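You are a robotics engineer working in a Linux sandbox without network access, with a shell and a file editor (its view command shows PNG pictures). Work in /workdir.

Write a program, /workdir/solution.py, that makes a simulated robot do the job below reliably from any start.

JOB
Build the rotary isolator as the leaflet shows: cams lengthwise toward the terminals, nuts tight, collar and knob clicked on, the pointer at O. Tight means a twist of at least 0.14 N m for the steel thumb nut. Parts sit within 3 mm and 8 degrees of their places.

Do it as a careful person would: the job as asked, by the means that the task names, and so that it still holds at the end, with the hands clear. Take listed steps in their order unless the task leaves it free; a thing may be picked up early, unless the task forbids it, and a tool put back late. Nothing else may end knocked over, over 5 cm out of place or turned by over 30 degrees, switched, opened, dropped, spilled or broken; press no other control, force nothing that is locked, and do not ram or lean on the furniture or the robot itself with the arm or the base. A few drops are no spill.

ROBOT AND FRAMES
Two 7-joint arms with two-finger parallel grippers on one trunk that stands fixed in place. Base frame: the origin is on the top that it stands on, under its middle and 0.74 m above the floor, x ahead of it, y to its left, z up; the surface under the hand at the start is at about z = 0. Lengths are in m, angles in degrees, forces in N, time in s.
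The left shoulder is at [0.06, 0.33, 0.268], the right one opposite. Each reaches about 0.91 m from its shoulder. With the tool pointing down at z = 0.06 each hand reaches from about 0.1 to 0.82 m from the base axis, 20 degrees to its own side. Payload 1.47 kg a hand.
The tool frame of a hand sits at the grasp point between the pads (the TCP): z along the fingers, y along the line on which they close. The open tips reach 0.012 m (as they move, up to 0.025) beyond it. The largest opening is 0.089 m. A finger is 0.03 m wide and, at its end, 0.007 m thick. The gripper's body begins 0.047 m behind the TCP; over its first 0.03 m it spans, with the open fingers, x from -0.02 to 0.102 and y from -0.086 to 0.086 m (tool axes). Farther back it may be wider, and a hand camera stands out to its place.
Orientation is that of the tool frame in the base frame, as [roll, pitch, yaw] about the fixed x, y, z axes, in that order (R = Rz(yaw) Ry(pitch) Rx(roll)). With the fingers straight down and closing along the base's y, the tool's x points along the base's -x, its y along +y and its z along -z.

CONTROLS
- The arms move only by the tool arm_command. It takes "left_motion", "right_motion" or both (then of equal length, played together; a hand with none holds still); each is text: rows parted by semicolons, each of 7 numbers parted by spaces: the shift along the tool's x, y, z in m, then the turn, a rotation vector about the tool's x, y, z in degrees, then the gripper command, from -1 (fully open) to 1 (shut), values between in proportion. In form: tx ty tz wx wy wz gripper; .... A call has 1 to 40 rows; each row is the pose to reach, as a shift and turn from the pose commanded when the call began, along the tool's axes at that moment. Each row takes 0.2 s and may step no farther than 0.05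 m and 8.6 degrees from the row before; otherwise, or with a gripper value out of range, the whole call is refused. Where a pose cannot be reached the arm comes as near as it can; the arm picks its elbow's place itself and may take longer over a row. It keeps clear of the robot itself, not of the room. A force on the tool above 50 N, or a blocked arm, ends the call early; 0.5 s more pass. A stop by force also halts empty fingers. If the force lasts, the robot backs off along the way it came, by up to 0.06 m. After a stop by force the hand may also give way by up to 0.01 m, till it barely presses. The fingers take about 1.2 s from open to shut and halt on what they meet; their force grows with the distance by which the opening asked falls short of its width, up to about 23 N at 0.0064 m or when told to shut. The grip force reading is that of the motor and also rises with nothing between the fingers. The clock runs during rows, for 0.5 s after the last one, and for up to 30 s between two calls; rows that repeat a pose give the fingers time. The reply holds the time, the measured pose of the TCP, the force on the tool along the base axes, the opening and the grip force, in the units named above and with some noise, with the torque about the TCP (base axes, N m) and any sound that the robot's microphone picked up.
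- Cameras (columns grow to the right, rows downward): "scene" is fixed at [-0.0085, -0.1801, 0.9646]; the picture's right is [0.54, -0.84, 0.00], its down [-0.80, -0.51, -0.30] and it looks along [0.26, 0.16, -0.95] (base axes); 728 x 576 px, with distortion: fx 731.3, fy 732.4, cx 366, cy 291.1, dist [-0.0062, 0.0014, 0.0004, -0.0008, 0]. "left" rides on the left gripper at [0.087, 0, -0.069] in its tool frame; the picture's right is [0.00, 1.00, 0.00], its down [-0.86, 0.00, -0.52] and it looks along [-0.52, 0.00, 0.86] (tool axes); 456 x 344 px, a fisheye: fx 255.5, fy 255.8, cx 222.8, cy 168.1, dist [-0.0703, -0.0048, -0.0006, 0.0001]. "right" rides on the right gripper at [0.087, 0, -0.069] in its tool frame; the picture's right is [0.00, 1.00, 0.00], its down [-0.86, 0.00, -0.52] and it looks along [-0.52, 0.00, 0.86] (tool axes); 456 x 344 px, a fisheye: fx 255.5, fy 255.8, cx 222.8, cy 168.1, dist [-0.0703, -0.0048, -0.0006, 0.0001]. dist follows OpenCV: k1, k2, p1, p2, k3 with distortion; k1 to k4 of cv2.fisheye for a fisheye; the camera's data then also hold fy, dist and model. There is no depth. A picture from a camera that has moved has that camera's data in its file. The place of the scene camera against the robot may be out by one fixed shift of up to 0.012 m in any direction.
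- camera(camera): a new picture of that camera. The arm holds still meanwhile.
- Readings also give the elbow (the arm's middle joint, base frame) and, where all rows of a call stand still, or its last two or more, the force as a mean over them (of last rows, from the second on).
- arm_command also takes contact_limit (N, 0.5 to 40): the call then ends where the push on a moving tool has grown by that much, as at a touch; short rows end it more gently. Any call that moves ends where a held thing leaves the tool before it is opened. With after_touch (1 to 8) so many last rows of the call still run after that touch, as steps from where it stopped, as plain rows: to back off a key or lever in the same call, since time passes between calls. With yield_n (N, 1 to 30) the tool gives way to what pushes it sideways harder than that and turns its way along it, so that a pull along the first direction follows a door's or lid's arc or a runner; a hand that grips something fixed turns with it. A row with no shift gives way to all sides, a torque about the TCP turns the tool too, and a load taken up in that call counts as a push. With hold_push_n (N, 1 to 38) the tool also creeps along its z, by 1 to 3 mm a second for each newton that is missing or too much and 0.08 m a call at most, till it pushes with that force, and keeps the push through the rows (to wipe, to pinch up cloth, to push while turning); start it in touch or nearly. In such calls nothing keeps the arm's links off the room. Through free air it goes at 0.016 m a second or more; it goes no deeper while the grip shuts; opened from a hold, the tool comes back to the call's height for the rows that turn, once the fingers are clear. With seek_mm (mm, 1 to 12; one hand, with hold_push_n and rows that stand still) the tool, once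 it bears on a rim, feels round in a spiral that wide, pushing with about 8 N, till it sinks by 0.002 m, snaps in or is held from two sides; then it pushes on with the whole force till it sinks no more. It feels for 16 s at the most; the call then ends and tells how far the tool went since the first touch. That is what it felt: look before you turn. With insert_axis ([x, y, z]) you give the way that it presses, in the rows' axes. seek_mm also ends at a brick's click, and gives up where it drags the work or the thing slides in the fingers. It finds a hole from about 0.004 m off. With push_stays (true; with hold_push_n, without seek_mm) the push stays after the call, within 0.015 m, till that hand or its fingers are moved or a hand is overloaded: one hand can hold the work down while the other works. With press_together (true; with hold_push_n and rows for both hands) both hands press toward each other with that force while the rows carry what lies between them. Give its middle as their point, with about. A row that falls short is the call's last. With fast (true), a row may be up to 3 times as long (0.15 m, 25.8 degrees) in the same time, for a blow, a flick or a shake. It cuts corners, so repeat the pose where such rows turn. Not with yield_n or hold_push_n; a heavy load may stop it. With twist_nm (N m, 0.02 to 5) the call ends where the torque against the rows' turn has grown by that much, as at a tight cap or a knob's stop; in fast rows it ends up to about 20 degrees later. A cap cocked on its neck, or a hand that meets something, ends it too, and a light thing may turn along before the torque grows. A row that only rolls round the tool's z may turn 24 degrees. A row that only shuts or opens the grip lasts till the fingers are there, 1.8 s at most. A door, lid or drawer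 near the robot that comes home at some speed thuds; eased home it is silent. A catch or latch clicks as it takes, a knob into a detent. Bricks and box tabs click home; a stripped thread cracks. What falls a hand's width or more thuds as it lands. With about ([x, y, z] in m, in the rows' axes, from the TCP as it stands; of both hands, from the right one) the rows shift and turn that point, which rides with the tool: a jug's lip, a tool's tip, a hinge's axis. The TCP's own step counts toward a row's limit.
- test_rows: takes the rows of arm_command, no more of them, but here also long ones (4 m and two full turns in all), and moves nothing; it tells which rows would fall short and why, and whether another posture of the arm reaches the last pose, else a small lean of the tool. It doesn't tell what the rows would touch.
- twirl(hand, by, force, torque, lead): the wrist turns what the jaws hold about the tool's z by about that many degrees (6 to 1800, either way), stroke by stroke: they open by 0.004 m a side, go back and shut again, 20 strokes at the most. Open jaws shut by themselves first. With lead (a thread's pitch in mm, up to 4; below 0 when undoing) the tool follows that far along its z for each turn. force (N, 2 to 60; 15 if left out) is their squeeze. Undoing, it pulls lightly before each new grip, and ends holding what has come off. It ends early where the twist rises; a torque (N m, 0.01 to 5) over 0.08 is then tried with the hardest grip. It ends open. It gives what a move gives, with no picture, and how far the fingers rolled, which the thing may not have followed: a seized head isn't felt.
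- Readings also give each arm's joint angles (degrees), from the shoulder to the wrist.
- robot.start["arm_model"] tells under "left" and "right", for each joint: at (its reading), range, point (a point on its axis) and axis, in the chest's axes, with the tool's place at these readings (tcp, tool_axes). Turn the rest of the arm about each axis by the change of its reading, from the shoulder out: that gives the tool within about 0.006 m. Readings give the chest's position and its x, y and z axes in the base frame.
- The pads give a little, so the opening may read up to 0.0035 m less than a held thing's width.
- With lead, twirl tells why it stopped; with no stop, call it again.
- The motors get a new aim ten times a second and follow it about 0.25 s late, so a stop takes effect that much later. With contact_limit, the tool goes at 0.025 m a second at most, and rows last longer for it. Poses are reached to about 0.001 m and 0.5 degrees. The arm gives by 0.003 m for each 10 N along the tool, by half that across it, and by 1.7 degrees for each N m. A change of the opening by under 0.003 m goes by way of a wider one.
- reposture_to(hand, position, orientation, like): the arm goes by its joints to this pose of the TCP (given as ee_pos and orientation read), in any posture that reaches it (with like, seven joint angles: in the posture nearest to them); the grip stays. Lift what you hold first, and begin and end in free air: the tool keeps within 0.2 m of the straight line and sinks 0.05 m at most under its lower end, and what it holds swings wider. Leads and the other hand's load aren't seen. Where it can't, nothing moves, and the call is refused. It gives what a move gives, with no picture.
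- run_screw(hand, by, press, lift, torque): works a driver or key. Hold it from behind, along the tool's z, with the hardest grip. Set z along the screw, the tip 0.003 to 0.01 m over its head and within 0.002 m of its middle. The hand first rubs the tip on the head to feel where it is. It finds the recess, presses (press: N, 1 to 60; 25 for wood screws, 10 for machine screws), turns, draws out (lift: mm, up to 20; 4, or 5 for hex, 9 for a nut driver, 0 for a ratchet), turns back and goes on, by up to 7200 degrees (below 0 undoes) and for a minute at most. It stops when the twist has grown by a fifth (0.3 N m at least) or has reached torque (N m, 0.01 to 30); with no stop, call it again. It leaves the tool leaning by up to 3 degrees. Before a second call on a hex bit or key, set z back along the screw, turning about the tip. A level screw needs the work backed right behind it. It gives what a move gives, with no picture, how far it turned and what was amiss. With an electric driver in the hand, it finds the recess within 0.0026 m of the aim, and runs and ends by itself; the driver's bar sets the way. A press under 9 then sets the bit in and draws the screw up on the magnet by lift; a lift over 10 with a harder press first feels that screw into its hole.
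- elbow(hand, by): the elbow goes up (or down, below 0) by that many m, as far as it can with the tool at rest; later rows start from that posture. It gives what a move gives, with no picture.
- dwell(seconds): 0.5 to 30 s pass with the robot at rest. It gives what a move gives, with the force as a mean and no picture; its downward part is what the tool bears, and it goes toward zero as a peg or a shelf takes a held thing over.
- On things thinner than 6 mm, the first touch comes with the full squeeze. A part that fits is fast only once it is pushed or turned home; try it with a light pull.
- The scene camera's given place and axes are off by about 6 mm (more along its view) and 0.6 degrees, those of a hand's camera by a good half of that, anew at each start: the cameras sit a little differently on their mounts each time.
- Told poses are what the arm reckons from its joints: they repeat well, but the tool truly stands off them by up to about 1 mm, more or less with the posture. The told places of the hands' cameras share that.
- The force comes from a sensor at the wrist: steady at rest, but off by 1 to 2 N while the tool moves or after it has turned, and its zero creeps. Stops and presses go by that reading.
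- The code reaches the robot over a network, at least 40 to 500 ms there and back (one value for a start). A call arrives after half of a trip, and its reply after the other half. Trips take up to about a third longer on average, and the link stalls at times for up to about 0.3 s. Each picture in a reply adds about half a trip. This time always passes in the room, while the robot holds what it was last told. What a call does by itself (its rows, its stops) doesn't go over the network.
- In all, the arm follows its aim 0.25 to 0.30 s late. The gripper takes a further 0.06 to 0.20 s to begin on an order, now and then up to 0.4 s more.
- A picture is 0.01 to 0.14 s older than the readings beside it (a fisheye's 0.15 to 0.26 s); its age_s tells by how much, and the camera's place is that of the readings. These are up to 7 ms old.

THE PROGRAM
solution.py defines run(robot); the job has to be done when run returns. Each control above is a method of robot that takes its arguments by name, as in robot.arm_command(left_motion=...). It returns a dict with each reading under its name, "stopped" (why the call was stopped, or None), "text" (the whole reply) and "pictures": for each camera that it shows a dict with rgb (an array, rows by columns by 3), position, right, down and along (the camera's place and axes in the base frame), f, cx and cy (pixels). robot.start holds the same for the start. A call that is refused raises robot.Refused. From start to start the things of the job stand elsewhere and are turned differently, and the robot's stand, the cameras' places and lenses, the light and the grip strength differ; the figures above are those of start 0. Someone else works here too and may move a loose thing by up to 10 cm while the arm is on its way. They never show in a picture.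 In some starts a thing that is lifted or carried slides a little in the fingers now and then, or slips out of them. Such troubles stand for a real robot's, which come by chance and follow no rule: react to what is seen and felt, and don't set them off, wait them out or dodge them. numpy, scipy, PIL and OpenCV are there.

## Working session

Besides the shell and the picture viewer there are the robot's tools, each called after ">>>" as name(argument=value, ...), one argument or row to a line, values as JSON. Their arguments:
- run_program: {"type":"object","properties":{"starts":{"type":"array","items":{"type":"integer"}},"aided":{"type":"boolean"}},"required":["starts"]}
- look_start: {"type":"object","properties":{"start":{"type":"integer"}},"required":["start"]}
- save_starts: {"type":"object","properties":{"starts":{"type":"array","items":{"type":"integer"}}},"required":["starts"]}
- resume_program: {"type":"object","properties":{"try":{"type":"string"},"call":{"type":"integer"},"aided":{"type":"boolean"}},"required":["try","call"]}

Start 0 reads:
time_s: 0.0
left_ee_pos: [0.3889, 0.0475, 0.3137]
left_orientation: [-180.0, 0.0, -179.9]
left_ft_force: [0.0, 0.0, 0.0]
left_torque: [0.0, 0.0, 0.0]
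left_finger_gap: 0.0889
left_finger_force: 0.0
left_joint angles: [32.6, -9.0, 7.4, 112.5, 1.2, 76.4, -140.3]
left_elbow: [0.061, 0.3212, 0.5663]
right_ee_pos: [0.3545, -0.2974, 0.3526]
right_orientation: [180.0, -0.1, -179.9]
right_ft_force: [0.0, 0.0, 0.0]
right_torque: [0.0, 0.0, 0.0]
right_finger_gap: 0.0889
right_finger_force: 0.1
right_joint angles: [73.2, -53.1, -38.3, 125.3, -30.1, 99.5, -137.7]
right_elbow: [0.031, -0.5401, 0.477]
chest position: [0.0, -0.0, 0.2679]
chest axes: [[1.0, 0.0004, 0.0], [-0.0004, 1.0, 0.0], [0.0, 0.0, 1.0]]
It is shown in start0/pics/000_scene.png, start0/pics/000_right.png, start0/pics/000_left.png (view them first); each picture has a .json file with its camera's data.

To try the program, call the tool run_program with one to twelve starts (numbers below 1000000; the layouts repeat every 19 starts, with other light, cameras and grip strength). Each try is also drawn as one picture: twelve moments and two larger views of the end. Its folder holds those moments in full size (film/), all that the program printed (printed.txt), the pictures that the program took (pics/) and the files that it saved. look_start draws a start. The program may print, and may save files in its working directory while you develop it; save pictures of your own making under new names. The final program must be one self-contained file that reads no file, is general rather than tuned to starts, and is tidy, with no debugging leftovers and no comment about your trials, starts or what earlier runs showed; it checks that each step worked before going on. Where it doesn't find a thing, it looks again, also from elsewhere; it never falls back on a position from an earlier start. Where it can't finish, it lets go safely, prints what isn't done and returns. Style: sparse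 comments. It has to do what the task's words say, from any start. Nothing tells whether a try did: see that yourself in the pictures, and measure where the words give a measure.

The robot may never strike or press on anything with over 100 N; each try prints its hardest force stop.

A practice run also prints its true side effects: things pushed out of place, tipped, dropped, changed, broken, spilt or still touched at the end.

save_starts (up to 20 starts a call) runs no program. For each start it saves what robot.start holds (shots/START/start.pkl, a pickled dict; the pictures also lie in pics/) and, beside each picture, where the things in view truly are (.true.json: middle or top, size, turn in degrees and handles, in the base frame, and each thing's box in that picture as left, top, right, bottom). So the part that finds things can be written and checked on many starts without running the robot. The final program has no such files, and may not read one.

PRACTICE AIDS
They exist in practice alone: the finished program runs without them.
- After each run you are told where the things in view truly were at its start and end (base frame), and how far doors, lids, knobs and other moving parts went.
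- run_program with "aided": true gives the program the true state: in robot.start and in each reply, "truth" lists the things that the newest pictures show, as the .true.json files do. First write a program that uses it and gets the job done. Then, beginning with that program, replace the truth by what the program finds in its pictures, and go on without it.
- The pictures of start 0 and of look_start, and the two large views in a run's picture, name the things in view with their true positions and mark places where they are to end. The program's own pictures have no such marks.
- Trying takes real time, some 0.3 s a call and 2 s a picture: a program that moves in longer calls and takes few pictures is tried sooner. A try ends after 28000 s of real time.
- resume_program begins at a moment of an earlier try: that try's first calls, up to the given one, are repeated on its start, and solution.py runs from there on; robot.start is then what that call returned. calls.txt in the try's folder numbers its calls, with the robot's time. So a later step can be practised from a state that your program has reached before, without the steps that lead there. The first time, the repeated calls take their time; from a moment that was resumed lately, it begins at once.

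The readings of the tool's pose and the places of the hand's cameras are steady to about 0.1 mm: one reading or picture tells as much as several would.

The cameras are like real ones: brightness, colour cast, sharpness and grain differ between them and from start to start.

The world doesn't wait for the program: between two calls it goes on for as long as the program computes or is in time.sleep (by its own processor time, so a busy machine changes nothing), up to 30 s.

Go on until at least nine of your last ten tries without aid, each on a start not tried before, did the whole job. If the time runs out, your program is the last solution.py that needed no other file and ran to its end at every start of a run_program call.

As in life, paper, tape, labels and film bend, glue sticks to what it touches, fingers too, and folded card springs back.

```bash
cd /workdir; ls -laR . | head -50; cat start0/pics/*.json
```

```text
.:
total 16
drwxr-xr-x  4 agent agent 4096 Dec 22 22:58 .
drwxr-xr-x 22 root  root  4096 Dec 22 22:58 ..
drwxr-xr-x  2 agent agent 4096 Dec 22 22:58 pics
drwxr-xr-x  3 agent agent 4096 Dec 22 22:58 start0

./pics:
total 8
drwxr-xr-x 2 agent agent 4096 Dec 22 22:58 .
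drwxr-xr-x 4 agent agent 4096 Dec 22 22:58 ..

./start0:
total 12
drwxr-xr-x 3 agent agent 4096 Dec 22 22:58 .
drwxr-xr-x 4 agent agent 4096 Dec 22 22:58 ..
drwxr-xr-x 2 agent agent 4096 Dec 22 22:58 pics

./start0/pics:
total 1036
drwxr-xr-x 2 agent agent   4096 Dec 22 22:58 .
drwxr-xr-x 3 agent agent   4096 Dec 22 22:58 ..
-rw-r--r-- 1 agent agent    273 Jan  1  1970 000_left.json
-rw-r--r-- 1 agent agent 258044 Jan  1  1970 000_left.png
-rw-r--r-- 1 agent agent    269 Jan  1  1970 000_right.json
-rw-r--r-- 1 agent agent 228326 Jan  1  1970 000_right.png
-rw-r--r-- 1 agent agent    279 Jan  1  1970 000_scene.json
-rw-r--r-- 1 agent agent 550098 Jan  1  1970 000_scene.png
{"position": [0.3018, 0.0466, 0.3817], "right": [-0.0025, 1.0, -0.0007], "down": [0.8566, 0.0025, 0.5161], "along": [0.5161, 0.0007, -0.8566], "f": 255.5, "cx": 222.8, "cy": 168.1, "fy": 255.8, "dist": [-0.0703, -0.0048, -0.0006, 0.0001], "model": "fisheye", "age_s": 0.25}{"position": [0.268, -0.2975, 0.4216], "right": [-0.0024, 1.0, 0.0], "down": [0.8574, 0.002, 0.5146], "along": [0.5146, 0.0012, -0.8574], "f": 255.5, "cx": 222.8, "cy": 168.1, "fy": 255.8, "dist": [-0.0703, -0.0048, -0.0006, 0.0001], "model": "fisheye", "age_s": 0.237}{"position": [-0.0085, -0.1801, 0.9646], "right": [0.5404, -0.8414, 0.0], "down": [-0.8016, -0.5148, -0.3041], "along": [0.2558, 0.1643, -0.9527], "f": 731.3, "cx": 366.0, "cy": 291.1, "fy": 732.4, "dist": [-0.0062, 0.0014, 0.0004, -0.0008, 0], "model": "radial", "age_s": 0.092}
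```

View /workdir/start0/pics/000_scene.png

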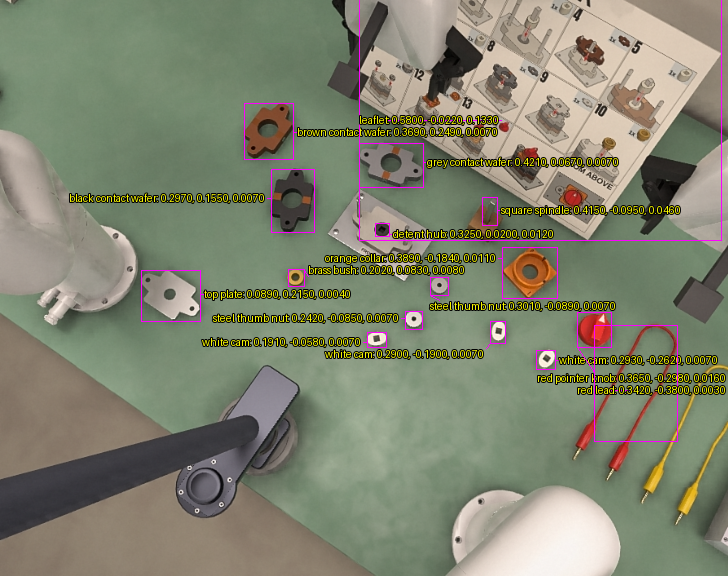

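View /workdir/start0/pics/000_right.png

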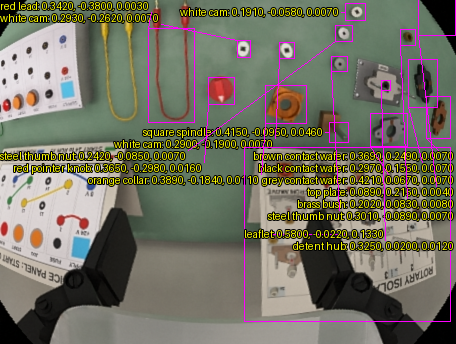

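View /workdir/start0/pics/000_left.png

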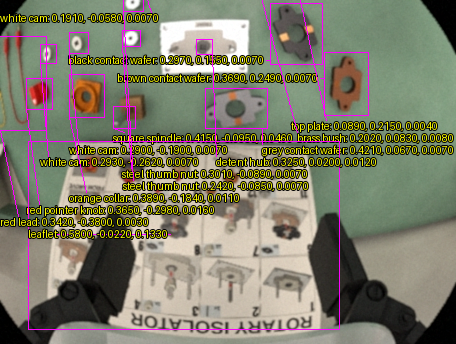

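>>> save_starts(
  starts=[0,1,2,3,4,5,6,7,8,9,10,11,12,13,14,15,16,17,18],
)

```text
shots/0: start.pkl, pics/000_scene.true.json, pics/000_right.true.json, pics/000_left.true.json
shots/1: start.pkl, pics/000_scene.true.json, pics/000_right.true.json, pics/000_left.true.json
shots/2: start.pkl, pics/000_scene.true.json, pics/000_right.true.json, pics/000_left.true.json
shots/3: start.pkl, pics/000_scene.true.json, pics/000_right.true.json, pics/000_left.true.json
shots/4: start.pkl, pics/000_scene.true.json, pics/000_right.true.json, pics/000_left.true.json
shots/5: start.pkl, pics/000_scene.true.json, pics/000_right.true.json, pics/000_left.true.json
shots/6: start.pkl, pics/000_scene.true.json, pics/000_right.true.json, pics/000_left.true.json
shots/7: start.pkl, pics/000_scene.true.json, pics/000_right.true.json, pics/000_left.true.json
shots/8: start.pkl, pics/000_scene.true.json, pics/000_right.true.json, pics/000_left.true.json
shots/9: start.pkl, pics/000_scene.true.json, pics/000_right.true.json, pics/000_left.true.json
shots/10: start.pkl, pics/000_scene.true.json, pics/000_right.true.json, pics/000_left.true.json
shots/11: start.pkl, pics/000_scene.true.json, pics/000_right.true.json, pics/000_left.true.json
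shots/12: start.pkl, pics/000_scene.true.json, pics/000_right.true.json, pics/000_left.true.json
shots/13: start.pkl, pics/000_scene.true.json, pics/000_right.true.json, pics/000_left.true.json
shots/14: start.pkl, pics/000_scene.true.json, pics/000_right.true.json, pics/000_left.true.json
shots/15: start.pkl, pics/000_scene.true.json, pics/000_right.true.json, pics/000_left.true.json
shots/16: start.pkl, pics/000_scene.true.json, pics/000_right.true.json, pics/000_left.true.json
shots/17: start.pkl, pics/000_scene.true.json, pics/000_right.true.json, pics/000_left.true.json
shots/18: start.pkl, pics/000_scene.true.json, pics/000_right.true.json, pics/000_left.true.json
```

```bash
cd /workdir; ls -R shots | head -40; nproc; free -g; python3 -c "import cv2, scipy, numpy; print(cv2.__version__, scipy.__version__, numpy.__version__)"; pip list 2>/dev/null
```

```text
shots:
0
1
10
11
12
13
14
15
16
17
18
2
3
4
5
6
7
8
9

shots/0:
pics
start.pkl

shots/0/pics:
000_left.json
000_left.png
000_left.true.json
000_right.json
000_right.png
000_right.true.json
000_scene.json
000_scene.png
000_scene.true.json

shots/1:
pics
start.pkl

2
               total        used        free      shared  buff/cache   available
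Mem:               3           0           3           0           0           3
Swap:              0           0           0
4.12.0 1.16.1 2.3.5
```

```bash
cd /workdir; cat shots/0/pics/000_scene.true.json; echo; cat shots/0/pics/000_right.true.json; echo; python3 -c "
import pickle
d=pickle.load(open('shots/0/start.pkl','rb'))
for k,v in d.items():
    if k!='pictures': print(k, v)
    else:
        for c,p in v.items(): print(c,{a:(b if a!='rgb' else b.shape) for a,b in p.items()})
"; python3 --version; which gcc g++ cc; python3 -c "import matplotlib"; python3 -c "import torch"; python3 -c "import sklearn"; python3 -c "import numba"
```

```text
{"time_s": 0.0, "things": [{"name": "square spindle", "centre": [0.415, -0.095, 0.046], "size": [0.008, 0.008, 0.084], "yaw": -90.0, "tilt": 0, "foot_top_z": [0.004, 0.088], "box": [482, 197, 497, 225]}, {"name": "brown contact wafer", "centre": [0.369, 0.249, 0.007], "size": [0.094, 0.054, 0.014], "yaw": -178.0, "tilt": 0, "foot_top_z": [0.0, 0.014], "box": [244, 103, 293, 159]}, {"name": "white cam", "centre": [0.191, -0.058, 0.007], "size": [0.018, 0.027, 0.014], "yaw": -138.0, "tilt": 0, "foot_top_z": [0.0, 0.014], "box": [367, 332, 386, 347]}, {"name": "black contact wafer", "centre": [0.297, 0.155, 0.007], "size": [0.094, 0.054, 0.014], "yaw": 25.0, "tilt": 0, "foot_top_z": [0.0, 0.014], "box": [271, 169, 314, 232]}, {"name": "white cam", "centre": [0.29, -0.19, 0.007], "size": [0.018, 0.027, 0.014], "yaw": 110.0, "tilt": 0, "foot_top_z": [0.0, 0.014], "box": [490, 321, 505, 343]}, {"name": "grey contact wafer", "centre": [0.421, 0.067, 0.007], "size": [0.094, 0.054, 0.014], "yaw": -77.0, "tilt": 0, "foot_top_z": [0.0, 0.014], "box": [359, 143, 423, 187]}, {"name": "white cam", "centre": [0.293, -0.262, 0.007], "size":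 [0.018, 0.027, 0.014], "yaw": 85.0, "tilt": 0, "foot_top_z": [0.0, 0.014], "box": [536, 350, 555, 369]}, {"name": "top plate", "centre": [0.089, 0.215, 0.004], "size": [0.094, 0.054, 0.008], "yaw": 91.0, "tilt": 0, "foot_top_z": [0.0, 0.008], "box": [141, 270, 200, 321]}, {"name": "brass bush", "centre": [0.202, 0.083, 0.008], "size": [0.022, 0.022, 0.015], "yaw": -123.0, "tilt": 0, "foot_top_z": [0.0, 0.015], "box": [288, 269, 304, 286]}, {"name": "steel thumb nut", "centre": [0.301, -0.089, 0.007], "size": [0.022, 0.022, 0.014], "yaw": -51.0, "tilt": 0, "foot_top_z": [0.0, 0.014], "box": [430, 277, 448, 295]}, {"name": "steel thumb nut", "centre": [0.242, -0.085, 0.007], "size": [0.022, 0.022, 0.014], "yaw": 40.0, "tilt": 0, "foot_top_z": [0.0, 0.014], "box": [405, 311, 422, 329]}, {"name": "orange collar", "centre": [0.389, -0.184, 0.011], "size": [0.052, 0.056, 0.021], "yaw": -107.0, "tilt": 0, "foot_top_z": [0.0, 0.021], "box": [502, 247, 557, 298]}, {"name": "red pointer knob", "centre": [0.365, -0.298, 0.016], "size": [0.043, 0.043, 0.031], "yaw": -79.0, "tilt": 0, "foot_top_z": [0.0, 0.031], "box": [577, 312, 611, 347]}, {"name": "leaflet", "centre": [0.58, -0.022, 0.133], "size": [0.42, 0.193, 0.265], "yaw": -92.0, "tilt": 0, "foot_top_z": [0.0, 0.265], "box": [359, -3, 721, 240]}, {"name": "detent hub", "centre": [0.325, 0.02, 0.012], "moves": "turns", "axis": [0.0, 0.0, -1.0], "pivot": [0.325, 0.02, 0.012], "now": 0.0, "shut_open": [0.0, 90.0], "box": [375, 223, 389, 236]}, {"name": "red lead", "centre": [0.342, -0.38, 0.003], "corners": [[0.255, -0.356, 0.006], [0.255, -0.404, 0.006], [0.414, -0.397, 0.002], [0.415, -0.362, 0.002]], "top_z": 0.006, "box": [594, 325, 677, 441]}]}
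{"time_s": 0.0, "things": [{"name": "square spindle", "centre": [0.415, -0.095, 0.046], "size": [0.008, 0.008, 0.084], "yaw": -90.0, "tilt": 0, "foot_top_z": [0.004, 0.088], "box": [329, 122, 348, 142]}, {"name": "brown contact wafer", "centre": [0.369, 0.249, 0.007], "size": [0.094, 0.054, 0.014], "yaw": -178.0, "tilt": 0, "foot_top_z": [0.0, 0.014], "box": [426, 96, 450, 138]}, {"name": "white cam", "centre": [0.191, -0.058, 0.007], "size": [0.018, 0.027, 0.014], "yaw": -138.0, "tilt": 0, "foot_top_z": [0.0, 0.014], "box": [345, 3, 365, 20]}, {"name": "black contact wafer", "centre": [0.297, 0.155, 0.007], "size": [0.094, 0.054, 0.014], "yaw": 25.0, "tilt": 0, "foot_top_z": [0.0, 0.014], "box": [408, 59, 437, 107]}, {"name": "white cam", "centre": [0.29, -0.19, 0.007], "size": [0.018, 0.027, 0.014], "yaw": 110.0, "tilt": 0, "foot_top_z": [0.0, 0.014], "box": [279, 42, 294, 58]}, {"name": "grey contact wafer", "centre": [0.421, 0.067, 0.007], "size": [0.094, 0.054, 0.014], "yaw": -77.0, "tilt": 0, "foot_top_z": [0.0, 0.014], "box": [370, 113, 407, 146]}, {"name": "white cam", "centre": [0.293, -0.262, 0.007], "size": [0.018, 0.027, 0.014], "yaw": 85.0, "tilt": 0, "foot_top_z": [0.0, 0.014], "box": [237, 40, 250, 57]}, {"name": "top plate", "centre": [0.089, 0.215, 0.004], "size": [0.094, 0.054, 0.008], "yaw": 91.0, "tilt": 0, "foot_top_z": [0.0, 0.008], "box": [418, -9, 455, 35]}, {"name": "brass bush", "centre": [0.202, 0.083, 0.008], "size": [0.022, 0.022, 0.015], "yaw": -123.0, "tilt": 0, "foot_top_z": [0.0, 0.015], "box": [400, 29, 415, 45]}, {"name": "steel thumb nut", "centre": [0.301, -0.089, 0.007], "size": [0.022, 0.022, 0.014], "yaw": -51.0, "tilt": 0, "foot_top_z": [0.0, 0.014], "box": [331, 56, 347, 71]}, {"name": "steel thumb nut", "centre": [0.242, -0.085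, 0.007], "size": [0.022, 0.022, 0.014], "yaw": 40.0, "tilt": 0, "foot_top_z": [0.0, 0.014], "box": [335, 25, 352, 41]}, {"name": "orange collar", "centre": [0.389, -0.184, 0.011], "size": [0.052, 0.056, 0.021], "yaw": -107.0, "tilt": 0, "foot_top_z": [0.0, 0.021], "box": [265, 85, 306, 123]}, {"name": "red pointer knob", "centre": [0.365, -0.298, 0.016], "size": [0.043, 0.043, 0.031], "yaw": -79.0, "tilt": 0, "foot_top_z": [0.0, 0.031], "box": [208, 77, 234, 104]}, {"name": "leaflet", "centre": [0.58, -0.022, 0.133], "size": [0.42, 0.193, 0.265], "yaw": -92.0, "tilt": 0, "foot_top_z": [0.0, 0.265], "box": [244, 147, 450, 321]}, {"name": "detent hub", "centre": [0.325, 0.02, 0.012], "moves": "turns", "axis": [0.0, 0.0, -1.0], "pivot": [0.325, 0.02, 0.012], "now": 0.0, "shut_open": [0.0, 90.0], "box": [381, 80, 390, 90]}, {"name": "red lead", "centre": [0.342, -0.38, 0.003], "corners": [[0.255, -0.356, 0.006], [0.255, -0.404, 0.006], [0.414, -0.397, 0.002], [0.415, -0.362, 0.002]], "top_z": 0.006, "box": [148, 28, 194, 122]}]}
stopped None
text time_s: 0.0
left_ee_pos: [0.3889, 0.0475, 0.3137]
left_orientation: [-180.0, 0.0, -179.9]
left_ft_force: [0.0, 0.0, 0.0]
left_torque: [0.0, 0.0, 0.0]
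left_finger_gap: 0.0889
left_finger_force: 0.0
left_joint angles: [32.6, -9.0, 7.4, 112.5, 1.2, 76.4, -140.3]
left_elbow: [0.061, 0.3212, 0.5663]
right_ee_pos: [0.3545, -0.2974, 0.3526]
right_orientation: [180.0, -0.1, -179.9]
right_ft_force: [0.0, 0.0, 0.0]
right_torque: [0.0, 0.0, 0.0]
right_finger_gap: 0.0889
right_finger_force: 0.1
right_joint angles: [73.2, -53.1, -38.3, 125.3, -30.1, 99.5, -137.7]
right_elbow: [0.031, -0.5401, 0.477]
chest position: [0.0, -0.0, 0.2679]
chest axes: [[1.0, 0.0004, 0.0], [-0.0004, 1.0, 0.0], [0.0, 0.0, 1.0]]
time_s 0.0
left_ee_pos [0.3889, 0.0475, 0.3137]
left_orientation [-180.0, 0.0, -179.9]
left_ft_force [0.0, 0.0, 0.0]
left_torque [0.0, 0.0, 0.0]
left_finger_gap 0.0889
left_finger_force 0.0
left_joint angles [32.6, -9.0, 7.4, 112.5, 1.2, 76.4, -140.3]
left_elbow [0.061, 0.3212, 0.5663]
right_ee_pos [0.3545, -0.2974, 0.3526]
right_orientation [180.0, -0.1, -179.9]
right_ft_force [0.0, 0.0, 0.0]
right_torque [0.0, 0.0, 0.0]
right_finger_gap 0.0889
right_finger_force 0.1
right_joint angles [73.2, -53.1, -38.3, 125.3, -30.1, 99.5, -137.7]
right_elbow [0.031, -0.5401, 0.477]
chest position [0.0, -0.0, 0.2679]
chest axes [[1.0, 0.0004, 0.0], [-0.0004, 1.0, 0.0], [0.0, 0.0, 1.0]]
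scene {'position': array([-0.0085, -0.1801,  0.9646]), 'right': array([ 0.5404, -0.8414,  0.    ]), 'down': array([-0.8016, -0.5148, -0.3041]), 'along': array([ 0.2558,  0.1643, -0.9527]), 'f': 731.3, 'cx': 366.0, 'cy': 291.1, 'fy': 732.4, 'dist': array([-0.0062,  0.0014,  0.0004, -0.0008,  0.    ]), 'model': 'radial', 'age_s': 0.092, 'rgb': (576, 728, 3)}
right {'position': array([ 0.268 , -0.2975,  0.4216]), 'right': array([-0.0024,  1.    ,  0.    ]), 'down': array([0.8574, 0.002 , 0.5146]), 'along': array([ 0.5146,  0.0012, -0.8574]), 'f': 255.5, 'cx': 222.8, 'cy': 168.1, 'fy': 255.8, 'dist': array([-0.0703, -0.0048, -0.0006,  0.0001]), 'model': 'fisheye', 'age_s': 0.237, 'rgb': (344, 456, 3)}
left {'position': array([0.3018, 0.0466, 0.3817]), 'right': array([-2.5e-03,  1.0e+00, -7.0e-04]), 'down': array([0.8566, 0.0025, 0.5161]), 'along': array([ 5.161e-01,  7.000e-04, -8.566e-01]), 'f': 255.5, 'cx': 222.8, 'cy': 168.1, 'fy': 255.8, 'dist': array([-0.0703, -0.0048, -0.0006,  0.0001]), 'model': 'fisheye', 'age_s': 0.25, 'rgb': (344, 456, 3)}
arm_model {'left': {'at': [32.61, -9.0, 7.42, 112.5, 1.18, 76.41, -140.27], 'range': [[-175.0, 175.0], [-116.0, 118.0], [-175.0, 175.0], [-3.0, 181.0], [-175.0, 175.0], [-95.0, 178.0], [-175.0, 175.0]], 'point': [[0.06, 0.33, 0.0], [0.06, 0.33, 0.0], [0.0214, 0.3547, 0.2894], [0.0611, 0.3213, 0.2976], [0.3304, 0.096, 0.2925], [0.3304, 0.096, 0.2925], [0.3889, 0.0475, 0.1956]], 'axis': [[0.0, 0.0, -1.0], [0.5389, 0.8424, 0.0], [0.1318, -0.0843, -0.9877], [0.6418, 0.7666, 0.0202], [-0.7484, 0.6203, 0.2346], [0.6382, 0.7699, 0.0003], [-0.0005, 0.0001, 1.0]], 'slides': [False, False, False, False, False, False, False], 'tcp': [0.389, 0.0475, 0.0458], 'tool_axes': [[-1.0, -0.0012, -0.0005], [-0.0012, 1.0, -0.0001], [0.0005, -0.0001, -1.0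]]}, 'right': {'at': [73.21, -53.1, -38.32, 125.3, -30.11, 99.53, -137.7], 'range': [[-175.0, 175.0], [-116.0, 118.0], [-175.0, 175.0], [-3.0, 181.0], [-175.0, 175.0], [-95.0, 178.0], [-175.0, 175.0]], 'point': [[0.06, -0.33, 0.0], [0.06, -0.33, 0.0], [-0.0077, -0.5543, 0.176], [0.0306, -0.54, 0.2089], [0.2984, -0.3487, 0.3315], [0.2984, -0.3487, 0.3315], [0.3544, -0.2975, 0.2345]], 'axis': [[0.0, 0.0, 1.0], [-0.9574, 0.2889, 0.0], [-0.231, -0.7656, 0.6005], [-0.6436, 0.5831, 0.4958], [0.729, 0.6643, 0.165], [-0.6737, 0.739, 0.0012], [-0.0012, 0.0006, -1.0]], 'slides': [False, False, False, False, False, False, False], 'tcp': [0.3542, -0.2974, 0.0847], 'tool_axes': [[-1.0, -0.0009, 0.0012], [-0.0009, 1.0, 0.0006], [-0.0012, 0.0006, -1.0]]}}
Python 3.13.15which: no gcc in (/usr/local/sbin:/usr/local/bin:/usr/sbin:/usr/bin:/sbin:/bin)
which: no g++ in (/usr/local/sbin:/usr/local/bin:/usr/sbin:/usr/bin:/sbin:/bin)
which: no cc in (/usr/local/sbin:/usr/local/bin:/usr/sbin:/usr/bin:/sbin:/bin)
Traceback (most recent call last):
  File "<string>", line 1, in <module>
    import matplotlib
ModuleNotFoundError: No module named 'matplotlib'
Traceback (most recent call last):
  File "<string>", line 1, in <module>
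    import torch
ModuleNotFoundError: No module named 'torch'
Traceback (most recent call last):
  File "<string>", line 1, in <module>
    import sklearn
ModuleNotFoundError: No module named 'sklearn'
Traceback (most recent call last):
  File "<string>", line 1, in <module>
    import numba
ModuleNotFoundError: No module named 'numba'
```

View /workdir/shots/0/pics/000_scene.png

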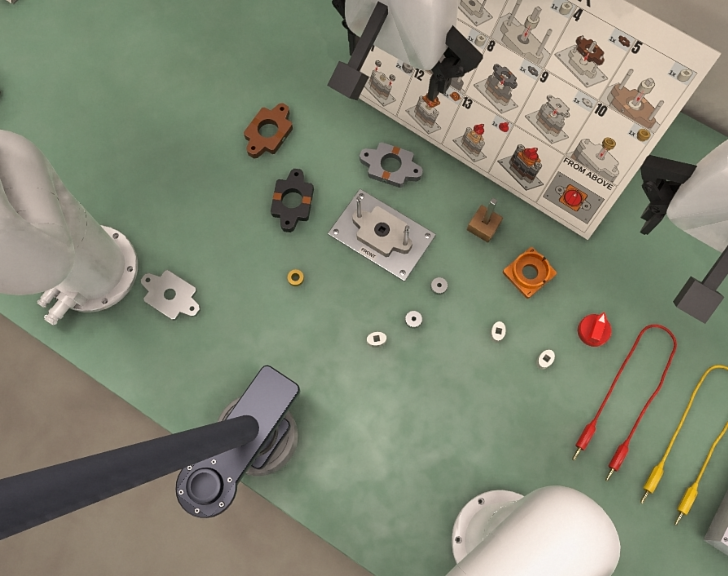

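```bash
cd /workdir; mkdir -p v; python3 -c "
import cv2, numpy as np
for k,(a,b) in enumerate([(1,7),(7,13),(13,19)]):
    ims=[cv2.imread(f'shots/{i}/pics/000_scene.png') for i in range(a,b)]
    for i,im in zip(range(a,b),ims): cv2.putText(im,str(i),(10,30),0,1,(0,0,255),2)
    cv2.imwrite(f'v/m{k}.png',np.vstack([np.hstack(ims[:3]),np.hstack(ims[3:])]))
"
python3 - <<'E'
import json
for s in range(19):
    seen={}
    for c in ['scene','left','right']:
        for t in json.load(open(f'/workdir/shots/{s}/pics/000_{c}.true.json'))['things']:
            seen[(t['name'],tuple(t['centre']))]=t
    print(s, '; '.join(f"{k[0].split()[0]}{k[0].split()[-1][:3]} {k[1][0]:.3f},{k[1][1]:.3f} {t.get('yaw','')}" for k,t in sorted(seen.items())))
E
```

```text
0 blackwaf 0.297,0.155 25.0; brassbus 0.202,0.083 -123.0; brownwaf 0.369,0.249 -178.0; detenthub 0.325,0.020 ; greywaf 0.421,0.067 -77.0; leafletlea 0.580,-0.022 -92.0; orangecol 0.389,-0.184 -107.0; redlea 0.342,-0.380 ; redkno 0.365,-0.298 -79.0; squarespi 0.415,-0.095 -90.0; steelnut 0.242,-0.085 40.0; steelnut 0.301,-0.089 -51.0; toppla 0.089,0.215 91.0; whitecam 0.191,-0.058 -138.0; whitecam 0.290,-0.190 110.0; whitecam 0.293,-0.262 85.0
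1 blackwaf 0.203,0.313 53.0; brassbus 0.123,0.170 4.0; brownwaf 0.412,0.281 -118.0; detenthub 0.325,0.020 ; greywaf 0.234,-0.012 -88.0; orangecol 0.430,-0.180 -76.0; redlea 0.342,-0.380 ; redplu 0.223,-0.356 -90.0; redkno 0.297,-0.144 14.0; squarespi 0.415,-0.095 -90.0; steelnut 0.359,-0.159 144.0; steelnut 0.428,-0.313 103.0; toppla 0.425,0.100 155.0; whitecam 0.096,-0.232 109.0; whitecam 0.164,-0.096 -53.0; whitecam 0.170,-0.049 155.0
2 blackwaf 0.183,0.244 -7.0; brassbus 0.099,0.032 171.0; brownwaf 0.434,0.337 -3.0; detenthub 0.325,0.120 ; greywaf 0.448,0.105 -95.0; leafletlea 0.610,0.031 -91.0; orangecol 0.411,-0.065 -148.0; redlea 0.342,-0.280 ; redkno 0.389,-0.156 -53.0; squarespi 0.415,0.005 -90.0; steelnut 0.314,-0.186 -121.0; steelnut 0.352,0.016 64.0; toppla 0.188,0.127 101.0; whitecam 0.207,-0.116 -143.0; whitecam 0.242,0.001 -73.0; whitecam 0.311,-0.057 -70.0
3 blackwaf 0.190,0.111 24.0; brassbus 0.110,0.209 -104.0; brownwaf 0.325,0.426 120.0; detenthub 0.325,0.120 ; greywaf 0.257,0.255 -75.0; leafletlea 0.607,0.057 -87.0; orangecol 0.407,-0.074 -7.0; redlea 0.342,-0.280 ; redkno 0.392,-0.207 0.0; squarespi 0.415,0.005 -90.0; steelnut 0.274,-0.195 119.0; steelnut 0.395,0.051 176.0; toppla 0.439,0.195 91.0; whitecam 0.074,-0.075 113.0; whitecam 0.228,-0.061 -139.0; whitecam 0.261,0.016 -51.0
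4 blackwaf 0.160,0.155 33.0; brassbus 0.156,-0.060 -93.0; brownwaf 0.341,0.168 68.0; detenthub 0.325,-0.030 ; greywaf 0.154,0.008 -9.0; leafletlea 0.592,-0.057 -92.0; orangecol 0.361,-0.285 178.0; redlea 0.342,-0.430 ; redkno 0.361,-0.361 122.0; squarespi 0.415,-0.145 -90.0; steelnut 0.129,-0.239 58.0; steelnut 0.269,-0.165 -101.0; toppla 0.433,-0.027 85.0; whitecam 0.126,-0.187 -112.0; whitecam 0.185,-0.135 -107.0; whitecam 0.350,-0.175 -97.0
5 blackwaf 0.152,0.183 72.0; brassbus 0.277,0.119 -32.0; brownwaf 0.414,0.110 122.0; greywaf 0.427,-0.025 -172.0; orangecol 0.452,-0.273 30.0; redlea 0.342,-0.480 ; redplu 0.223,-0.504 -90.0; redkno 0.500,-0.417 145.0; squarespi 0.415,-0.195 -90.0; steelnut 0.294,-0.262 -135.0; steelnut 0.363,-0.268 -17.0; toppla 0.232,0.047 -161.0; whitecam 0.158,-0.204 43.0; whitecam 0.181,-0.342 118.0; whitecam 0.184,-0.280 -145.0; yellowlea 0.342,-0.578 
6 blackwaf 0.101,0.214 57.0; brassbus 0.224,-0.145 106.0; brownwaf 0.419,0.190 2.0; greywaf 0.253,0.217 24.0; leafletlea 0.557,-0.116 -88.0; orangecol 0.302,-0.268 -36.0; redlea 0.292,-0.430 ; redkno 0.407,-0.266 123.0; squarespi 0.365,-0.145 -90.0; steelnut 0.206,-0.271 -44.0; steelnut 0.208,-0.203 -66.0; toppla 0.131,0.065 -164.0; whitecam 0.083,-0.089 -134.0; whitecam 0.164,-0.159 160.0; whitecam 0.227,-0.346 165.0; yellowlea 0.292,-0.528 
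7 blackwaf 0.228,0.225 153.0; brassbus 0.224,0.070 100.0; brownwaf 0.495,0.350 141.0; detenthub 0.325,0.070 ; greywaf 0.300,0.376 -88.0; orangecol 0.282,-0.049 -113.0; redlea 0.342,-0.330 ; redplu 0.223,-0.306 -90.0; redkno 0.423,-0.262 -37.0; squarespi 0.415,-0.045 -90.0; steelnut 0.349,-0.243 175.0; steelnut 0.371,-0.136 135.0; toppla 0.442,0.078 16.0; whitecam 0.121,-0.244 100.0; whitecam 0.160,0.025 -100.0; whitecam 0.182,-0.093 -6.0
8 blackwaf 0.172,0.132 -70.0; brassbus 0.407,-0.082 -46.0; brownwaf 0.454,0.183 86.0; greywaf 0.284,0.128 22.0; leafletlea 0.573,-0.102 -84.0; orangecol 0.340,-0.252 58.0; redlea 0.342,-0.430 ; redkno 0.369,-0.367 -141.0; squarespi 0.415,-0.145 -90.0; steelnut 0.307,-0.363 74.0; steelnut 0.359,-0.164 -140.0; toppla 0.177,-0.039 87.0; whitecam 0.134,-0.130 -90.0; whitecam 0.236,-0.279 -47.0; whitecam 0.250,-0.112 131.0; yellowlea 0.342,-0.528 
9 blackwaf 0.073,0.199 -58.0; brassbus 0.350,0.059 167.0; brownwaf 0.418,0.265 -35.0; detenthub 0.275,0.070 ; greywaf 0.255,0.263 -55.0; leafletlea 0.536,-0.014 -88.0; orangecol 0.363,-0.158 -112.0; redlea 0.292,-0.330 ; redkno 0.375,-0.263 -3.0; squarespi 0.365,-0.045 -90.0; steelnut 0.228,-0.227 -49.0; steelnut 0.281,-0.066 -56.0; toppla 0.136,0.065 86.0; whitecam 0.102,-0.171 132.0; whitecam 0.102,-0.041 34.0; whitecam 0.193,-0.050 65.0
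10 blackwaf 0.213,0.092 -139.0; brassbus 0.427,0.038 170.0; brownwaf 0.403,0.213 -69.0; detenthub 0.325,-0.030 ; greywaf 0.277,0.226 167.0; leafletlea 0.601,-0.023 -83.0; orangecol 0.416,-0.219 22.0; redlea 0.342,-0.430 ; redkno 0.453,-0.316 160.0; squarespi 0.415,-0.145 -90.0; steelnut 0.226,-0.356 -50.0; steelnut 0.348,-0.172 148.0; toppla 0.187,-0.039 59.0; whitecam 0.147,-0.174 -4.0; whitecam 0.241,-0.173 25.0; whitecam 0.242,-0.262 -144.0
11 blackwaf 0.121,0.215 -73.0; brassbus 0.200,-0.013 -127.0; brownwaf 0.422,0.106 82.0; detenthub 0.325,0.120 ; greywaf 0.189,0.071 -57.0; leafletlea 0.587,0.110 -94.0; orangecol 0.342,-0.013 -91.0; redlea 0.342,-0.280 ; redkno 0.516,-0.166 146.0; squarespi 0.415,0.005 -90.0; steelnut 0.312,-0.198 -156.0; steelnut 0.423,-0.097 -46.0; toppla 0.329,0.295 -103.0; whitecam 0.143,-0.017 92.0; whitecam 0.153,-0.202 -178.0; whitecam 0.280,-0.016 124.0
12 blackwaf 0.172,0.237 -71.0; brassbus 0.480,-0.274 -176.0; brownwaf 0.197,0.057 153.0; detenthub 0.325,0.020 ; greywaf 0.426,0.247 86.0; leafletlea 0.615,-0.007 -89.0; orangecol 0.425,-0.179 -61.0; redlea 0.342,-0.380 ; redkno 0.417,-0.295 102.0; squarespi 0.415,-0.095 -90.0; steelnut 0.294,-0.210 -5.0; steelnut 0.323,-0.307 143.0; toppla 0.447,0.031 -64.0; whitecam 0.132,-0.041 -128.0; whitecam 0.217,-0.129 18.0; whitecam 0.249,-0.267 40.0
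13 blackwaf 0.026,0.217 -47.0; brassbus 0.143,0.095 -95.0; brownwaf 0.444,0.351 168.0; detenthub 0.275,0.070 ; greywaf 0.275,0.286 -82.0; leafletlea 0.557,0.029 -87.0; orangecol 0.374,-0.160 -72.0; redlea 0.292,-0.330 ; redkno 0.425,-0.306 -170.0; squarespi 0.365,-0.045 -90.0; steelnut 0.250,-0.075 -135.0; steelnut 0.271,-0.162 19.0; toppla 0.401,0.047 81.0; whitecam 0.132,-0.018 -174.0; whitecam 0.149,-0.084 19.0; whitecam 0.215,-0.235 -134.0
14 blackwaf 0.156,0.150 -56.0; brassbus 0.253,0.151 102.0; brownwaf 0.319,0.221 93.0; detenthub 0.325,0.020 ; greywaf 0.199,0.038 -174.0; leafletlea 0.595,0.023 -98.0; orangecol 0.413,-0.180 -58.0; redlea 0.342,-0.380 ; redkno 0.422,-0.312 164.0; squarespi 0.415,-0.095 -90.0; steelnut 0.269,-0.083 -27.0; steelnut 0.295,-0.290 -47.0; toppla 0.424,-0.019 -92.0; whitecam 0.098,-0.116 140.0; whitecam 0.209,-0.103 29.0; whitecam 0.362,-0.103 43.0
15 blackwaf 0.092,0.133 36.0; brassbus 0.372,-0.087 -95.0; brownwaf 0.398,0.232 90.0; greywaf 0.238,0.121 111.0; leafletlea 0.515,-0.128 -87.0; orangecol 0.350,-0.214 -93.0; redlea 0.242,-0.430 ; redkno 0.273,-0.352 118.0; squarespi 0.315,-0.145 -90.0; steelnut 0.179,-0.225 17.0; steelnut 0.200,-0.121 10.0; toppla 0.328,0.076 -90.0; whitecam 0.093,-0.066 92.0; whitecam 0.117,-0.159 159.0; whitecam 0.157,0.001 -118.0; yellowlea 0.242,-0.528 
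16 blackwaf 0.188,0.269 -178.0; brassbus 0.202,0.167 52.0; brownwaf 0.501,0.351 93.0; detenthub 0.325,0.120 ; greywaf 0.402,0.279 -90.0; leafletlea 0.615,0.068 -91.0; orangecol 0.425,-0.079 -80.0; redlea 0.342,-0.280 ; redkno 0.463,-0.223 82.0; squarespi 0.415,0.005 -90.0; steelnut 0.242,0.016 -95.0; steelnut 0.336,-0.007 -112.0; toppla 0.440,0.125 -148.0; whitecam 0.117,-0.019 -39.0; whitecam 0.181,-0.026 -26.0; whitecam 0.270,-0.095 -111.0
17 blackwaf 0.136,0.210 -130.0; brassbus 0.124,-0.127 -144.0; brownwaf 0.464,0.268 64.0; detenthub 0.325,0.020 ; greywaf 0.226,0.043 134.0; leafletlea 0.606,-0.051 -95.0; orangecol 0.439,-0.179 -76.0; redlea 0.342,-0.380 ; redkno 0.410,-0.304 -138.0; squarespi 0.415,-0.095 -90.0; steelnut 0.315,-0.139 -2.0; steelnut 0.332,-0.201 49.0; toppla 0.356,0.230 59.0; whitecam 0.148,-0.044 -40.0; whitecam 0.205,-0.065 42.0; whitecam 0.207,-0.238 145.0
18 blackwaf 0.203,0.119 -68.0; brassbus 0.166,0.228 -174.0; brownwaf 0.418,0.384 5.0; detenthub 0.325,0.120 ; greywaf 0.260,0.321 47.0; leafletlea 0.606,0.121 -90.0; orangecol 0.435,-0.071 -46.0; redlea 0.342,-0.280 ; redkno 0.364,-0.177 -87.0; squarespi 0.415,0.005 -90.0; steelnut 0.291,-0.142 -174.0; steelnut 0.356,-0.094 -87.0; toppla 0.437,0.209 129.0; whitecam 0.141,0.034 174.0; whitecam 0.245,-0.192 105.0; whitecam 0.304,-0.001 93.0
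```

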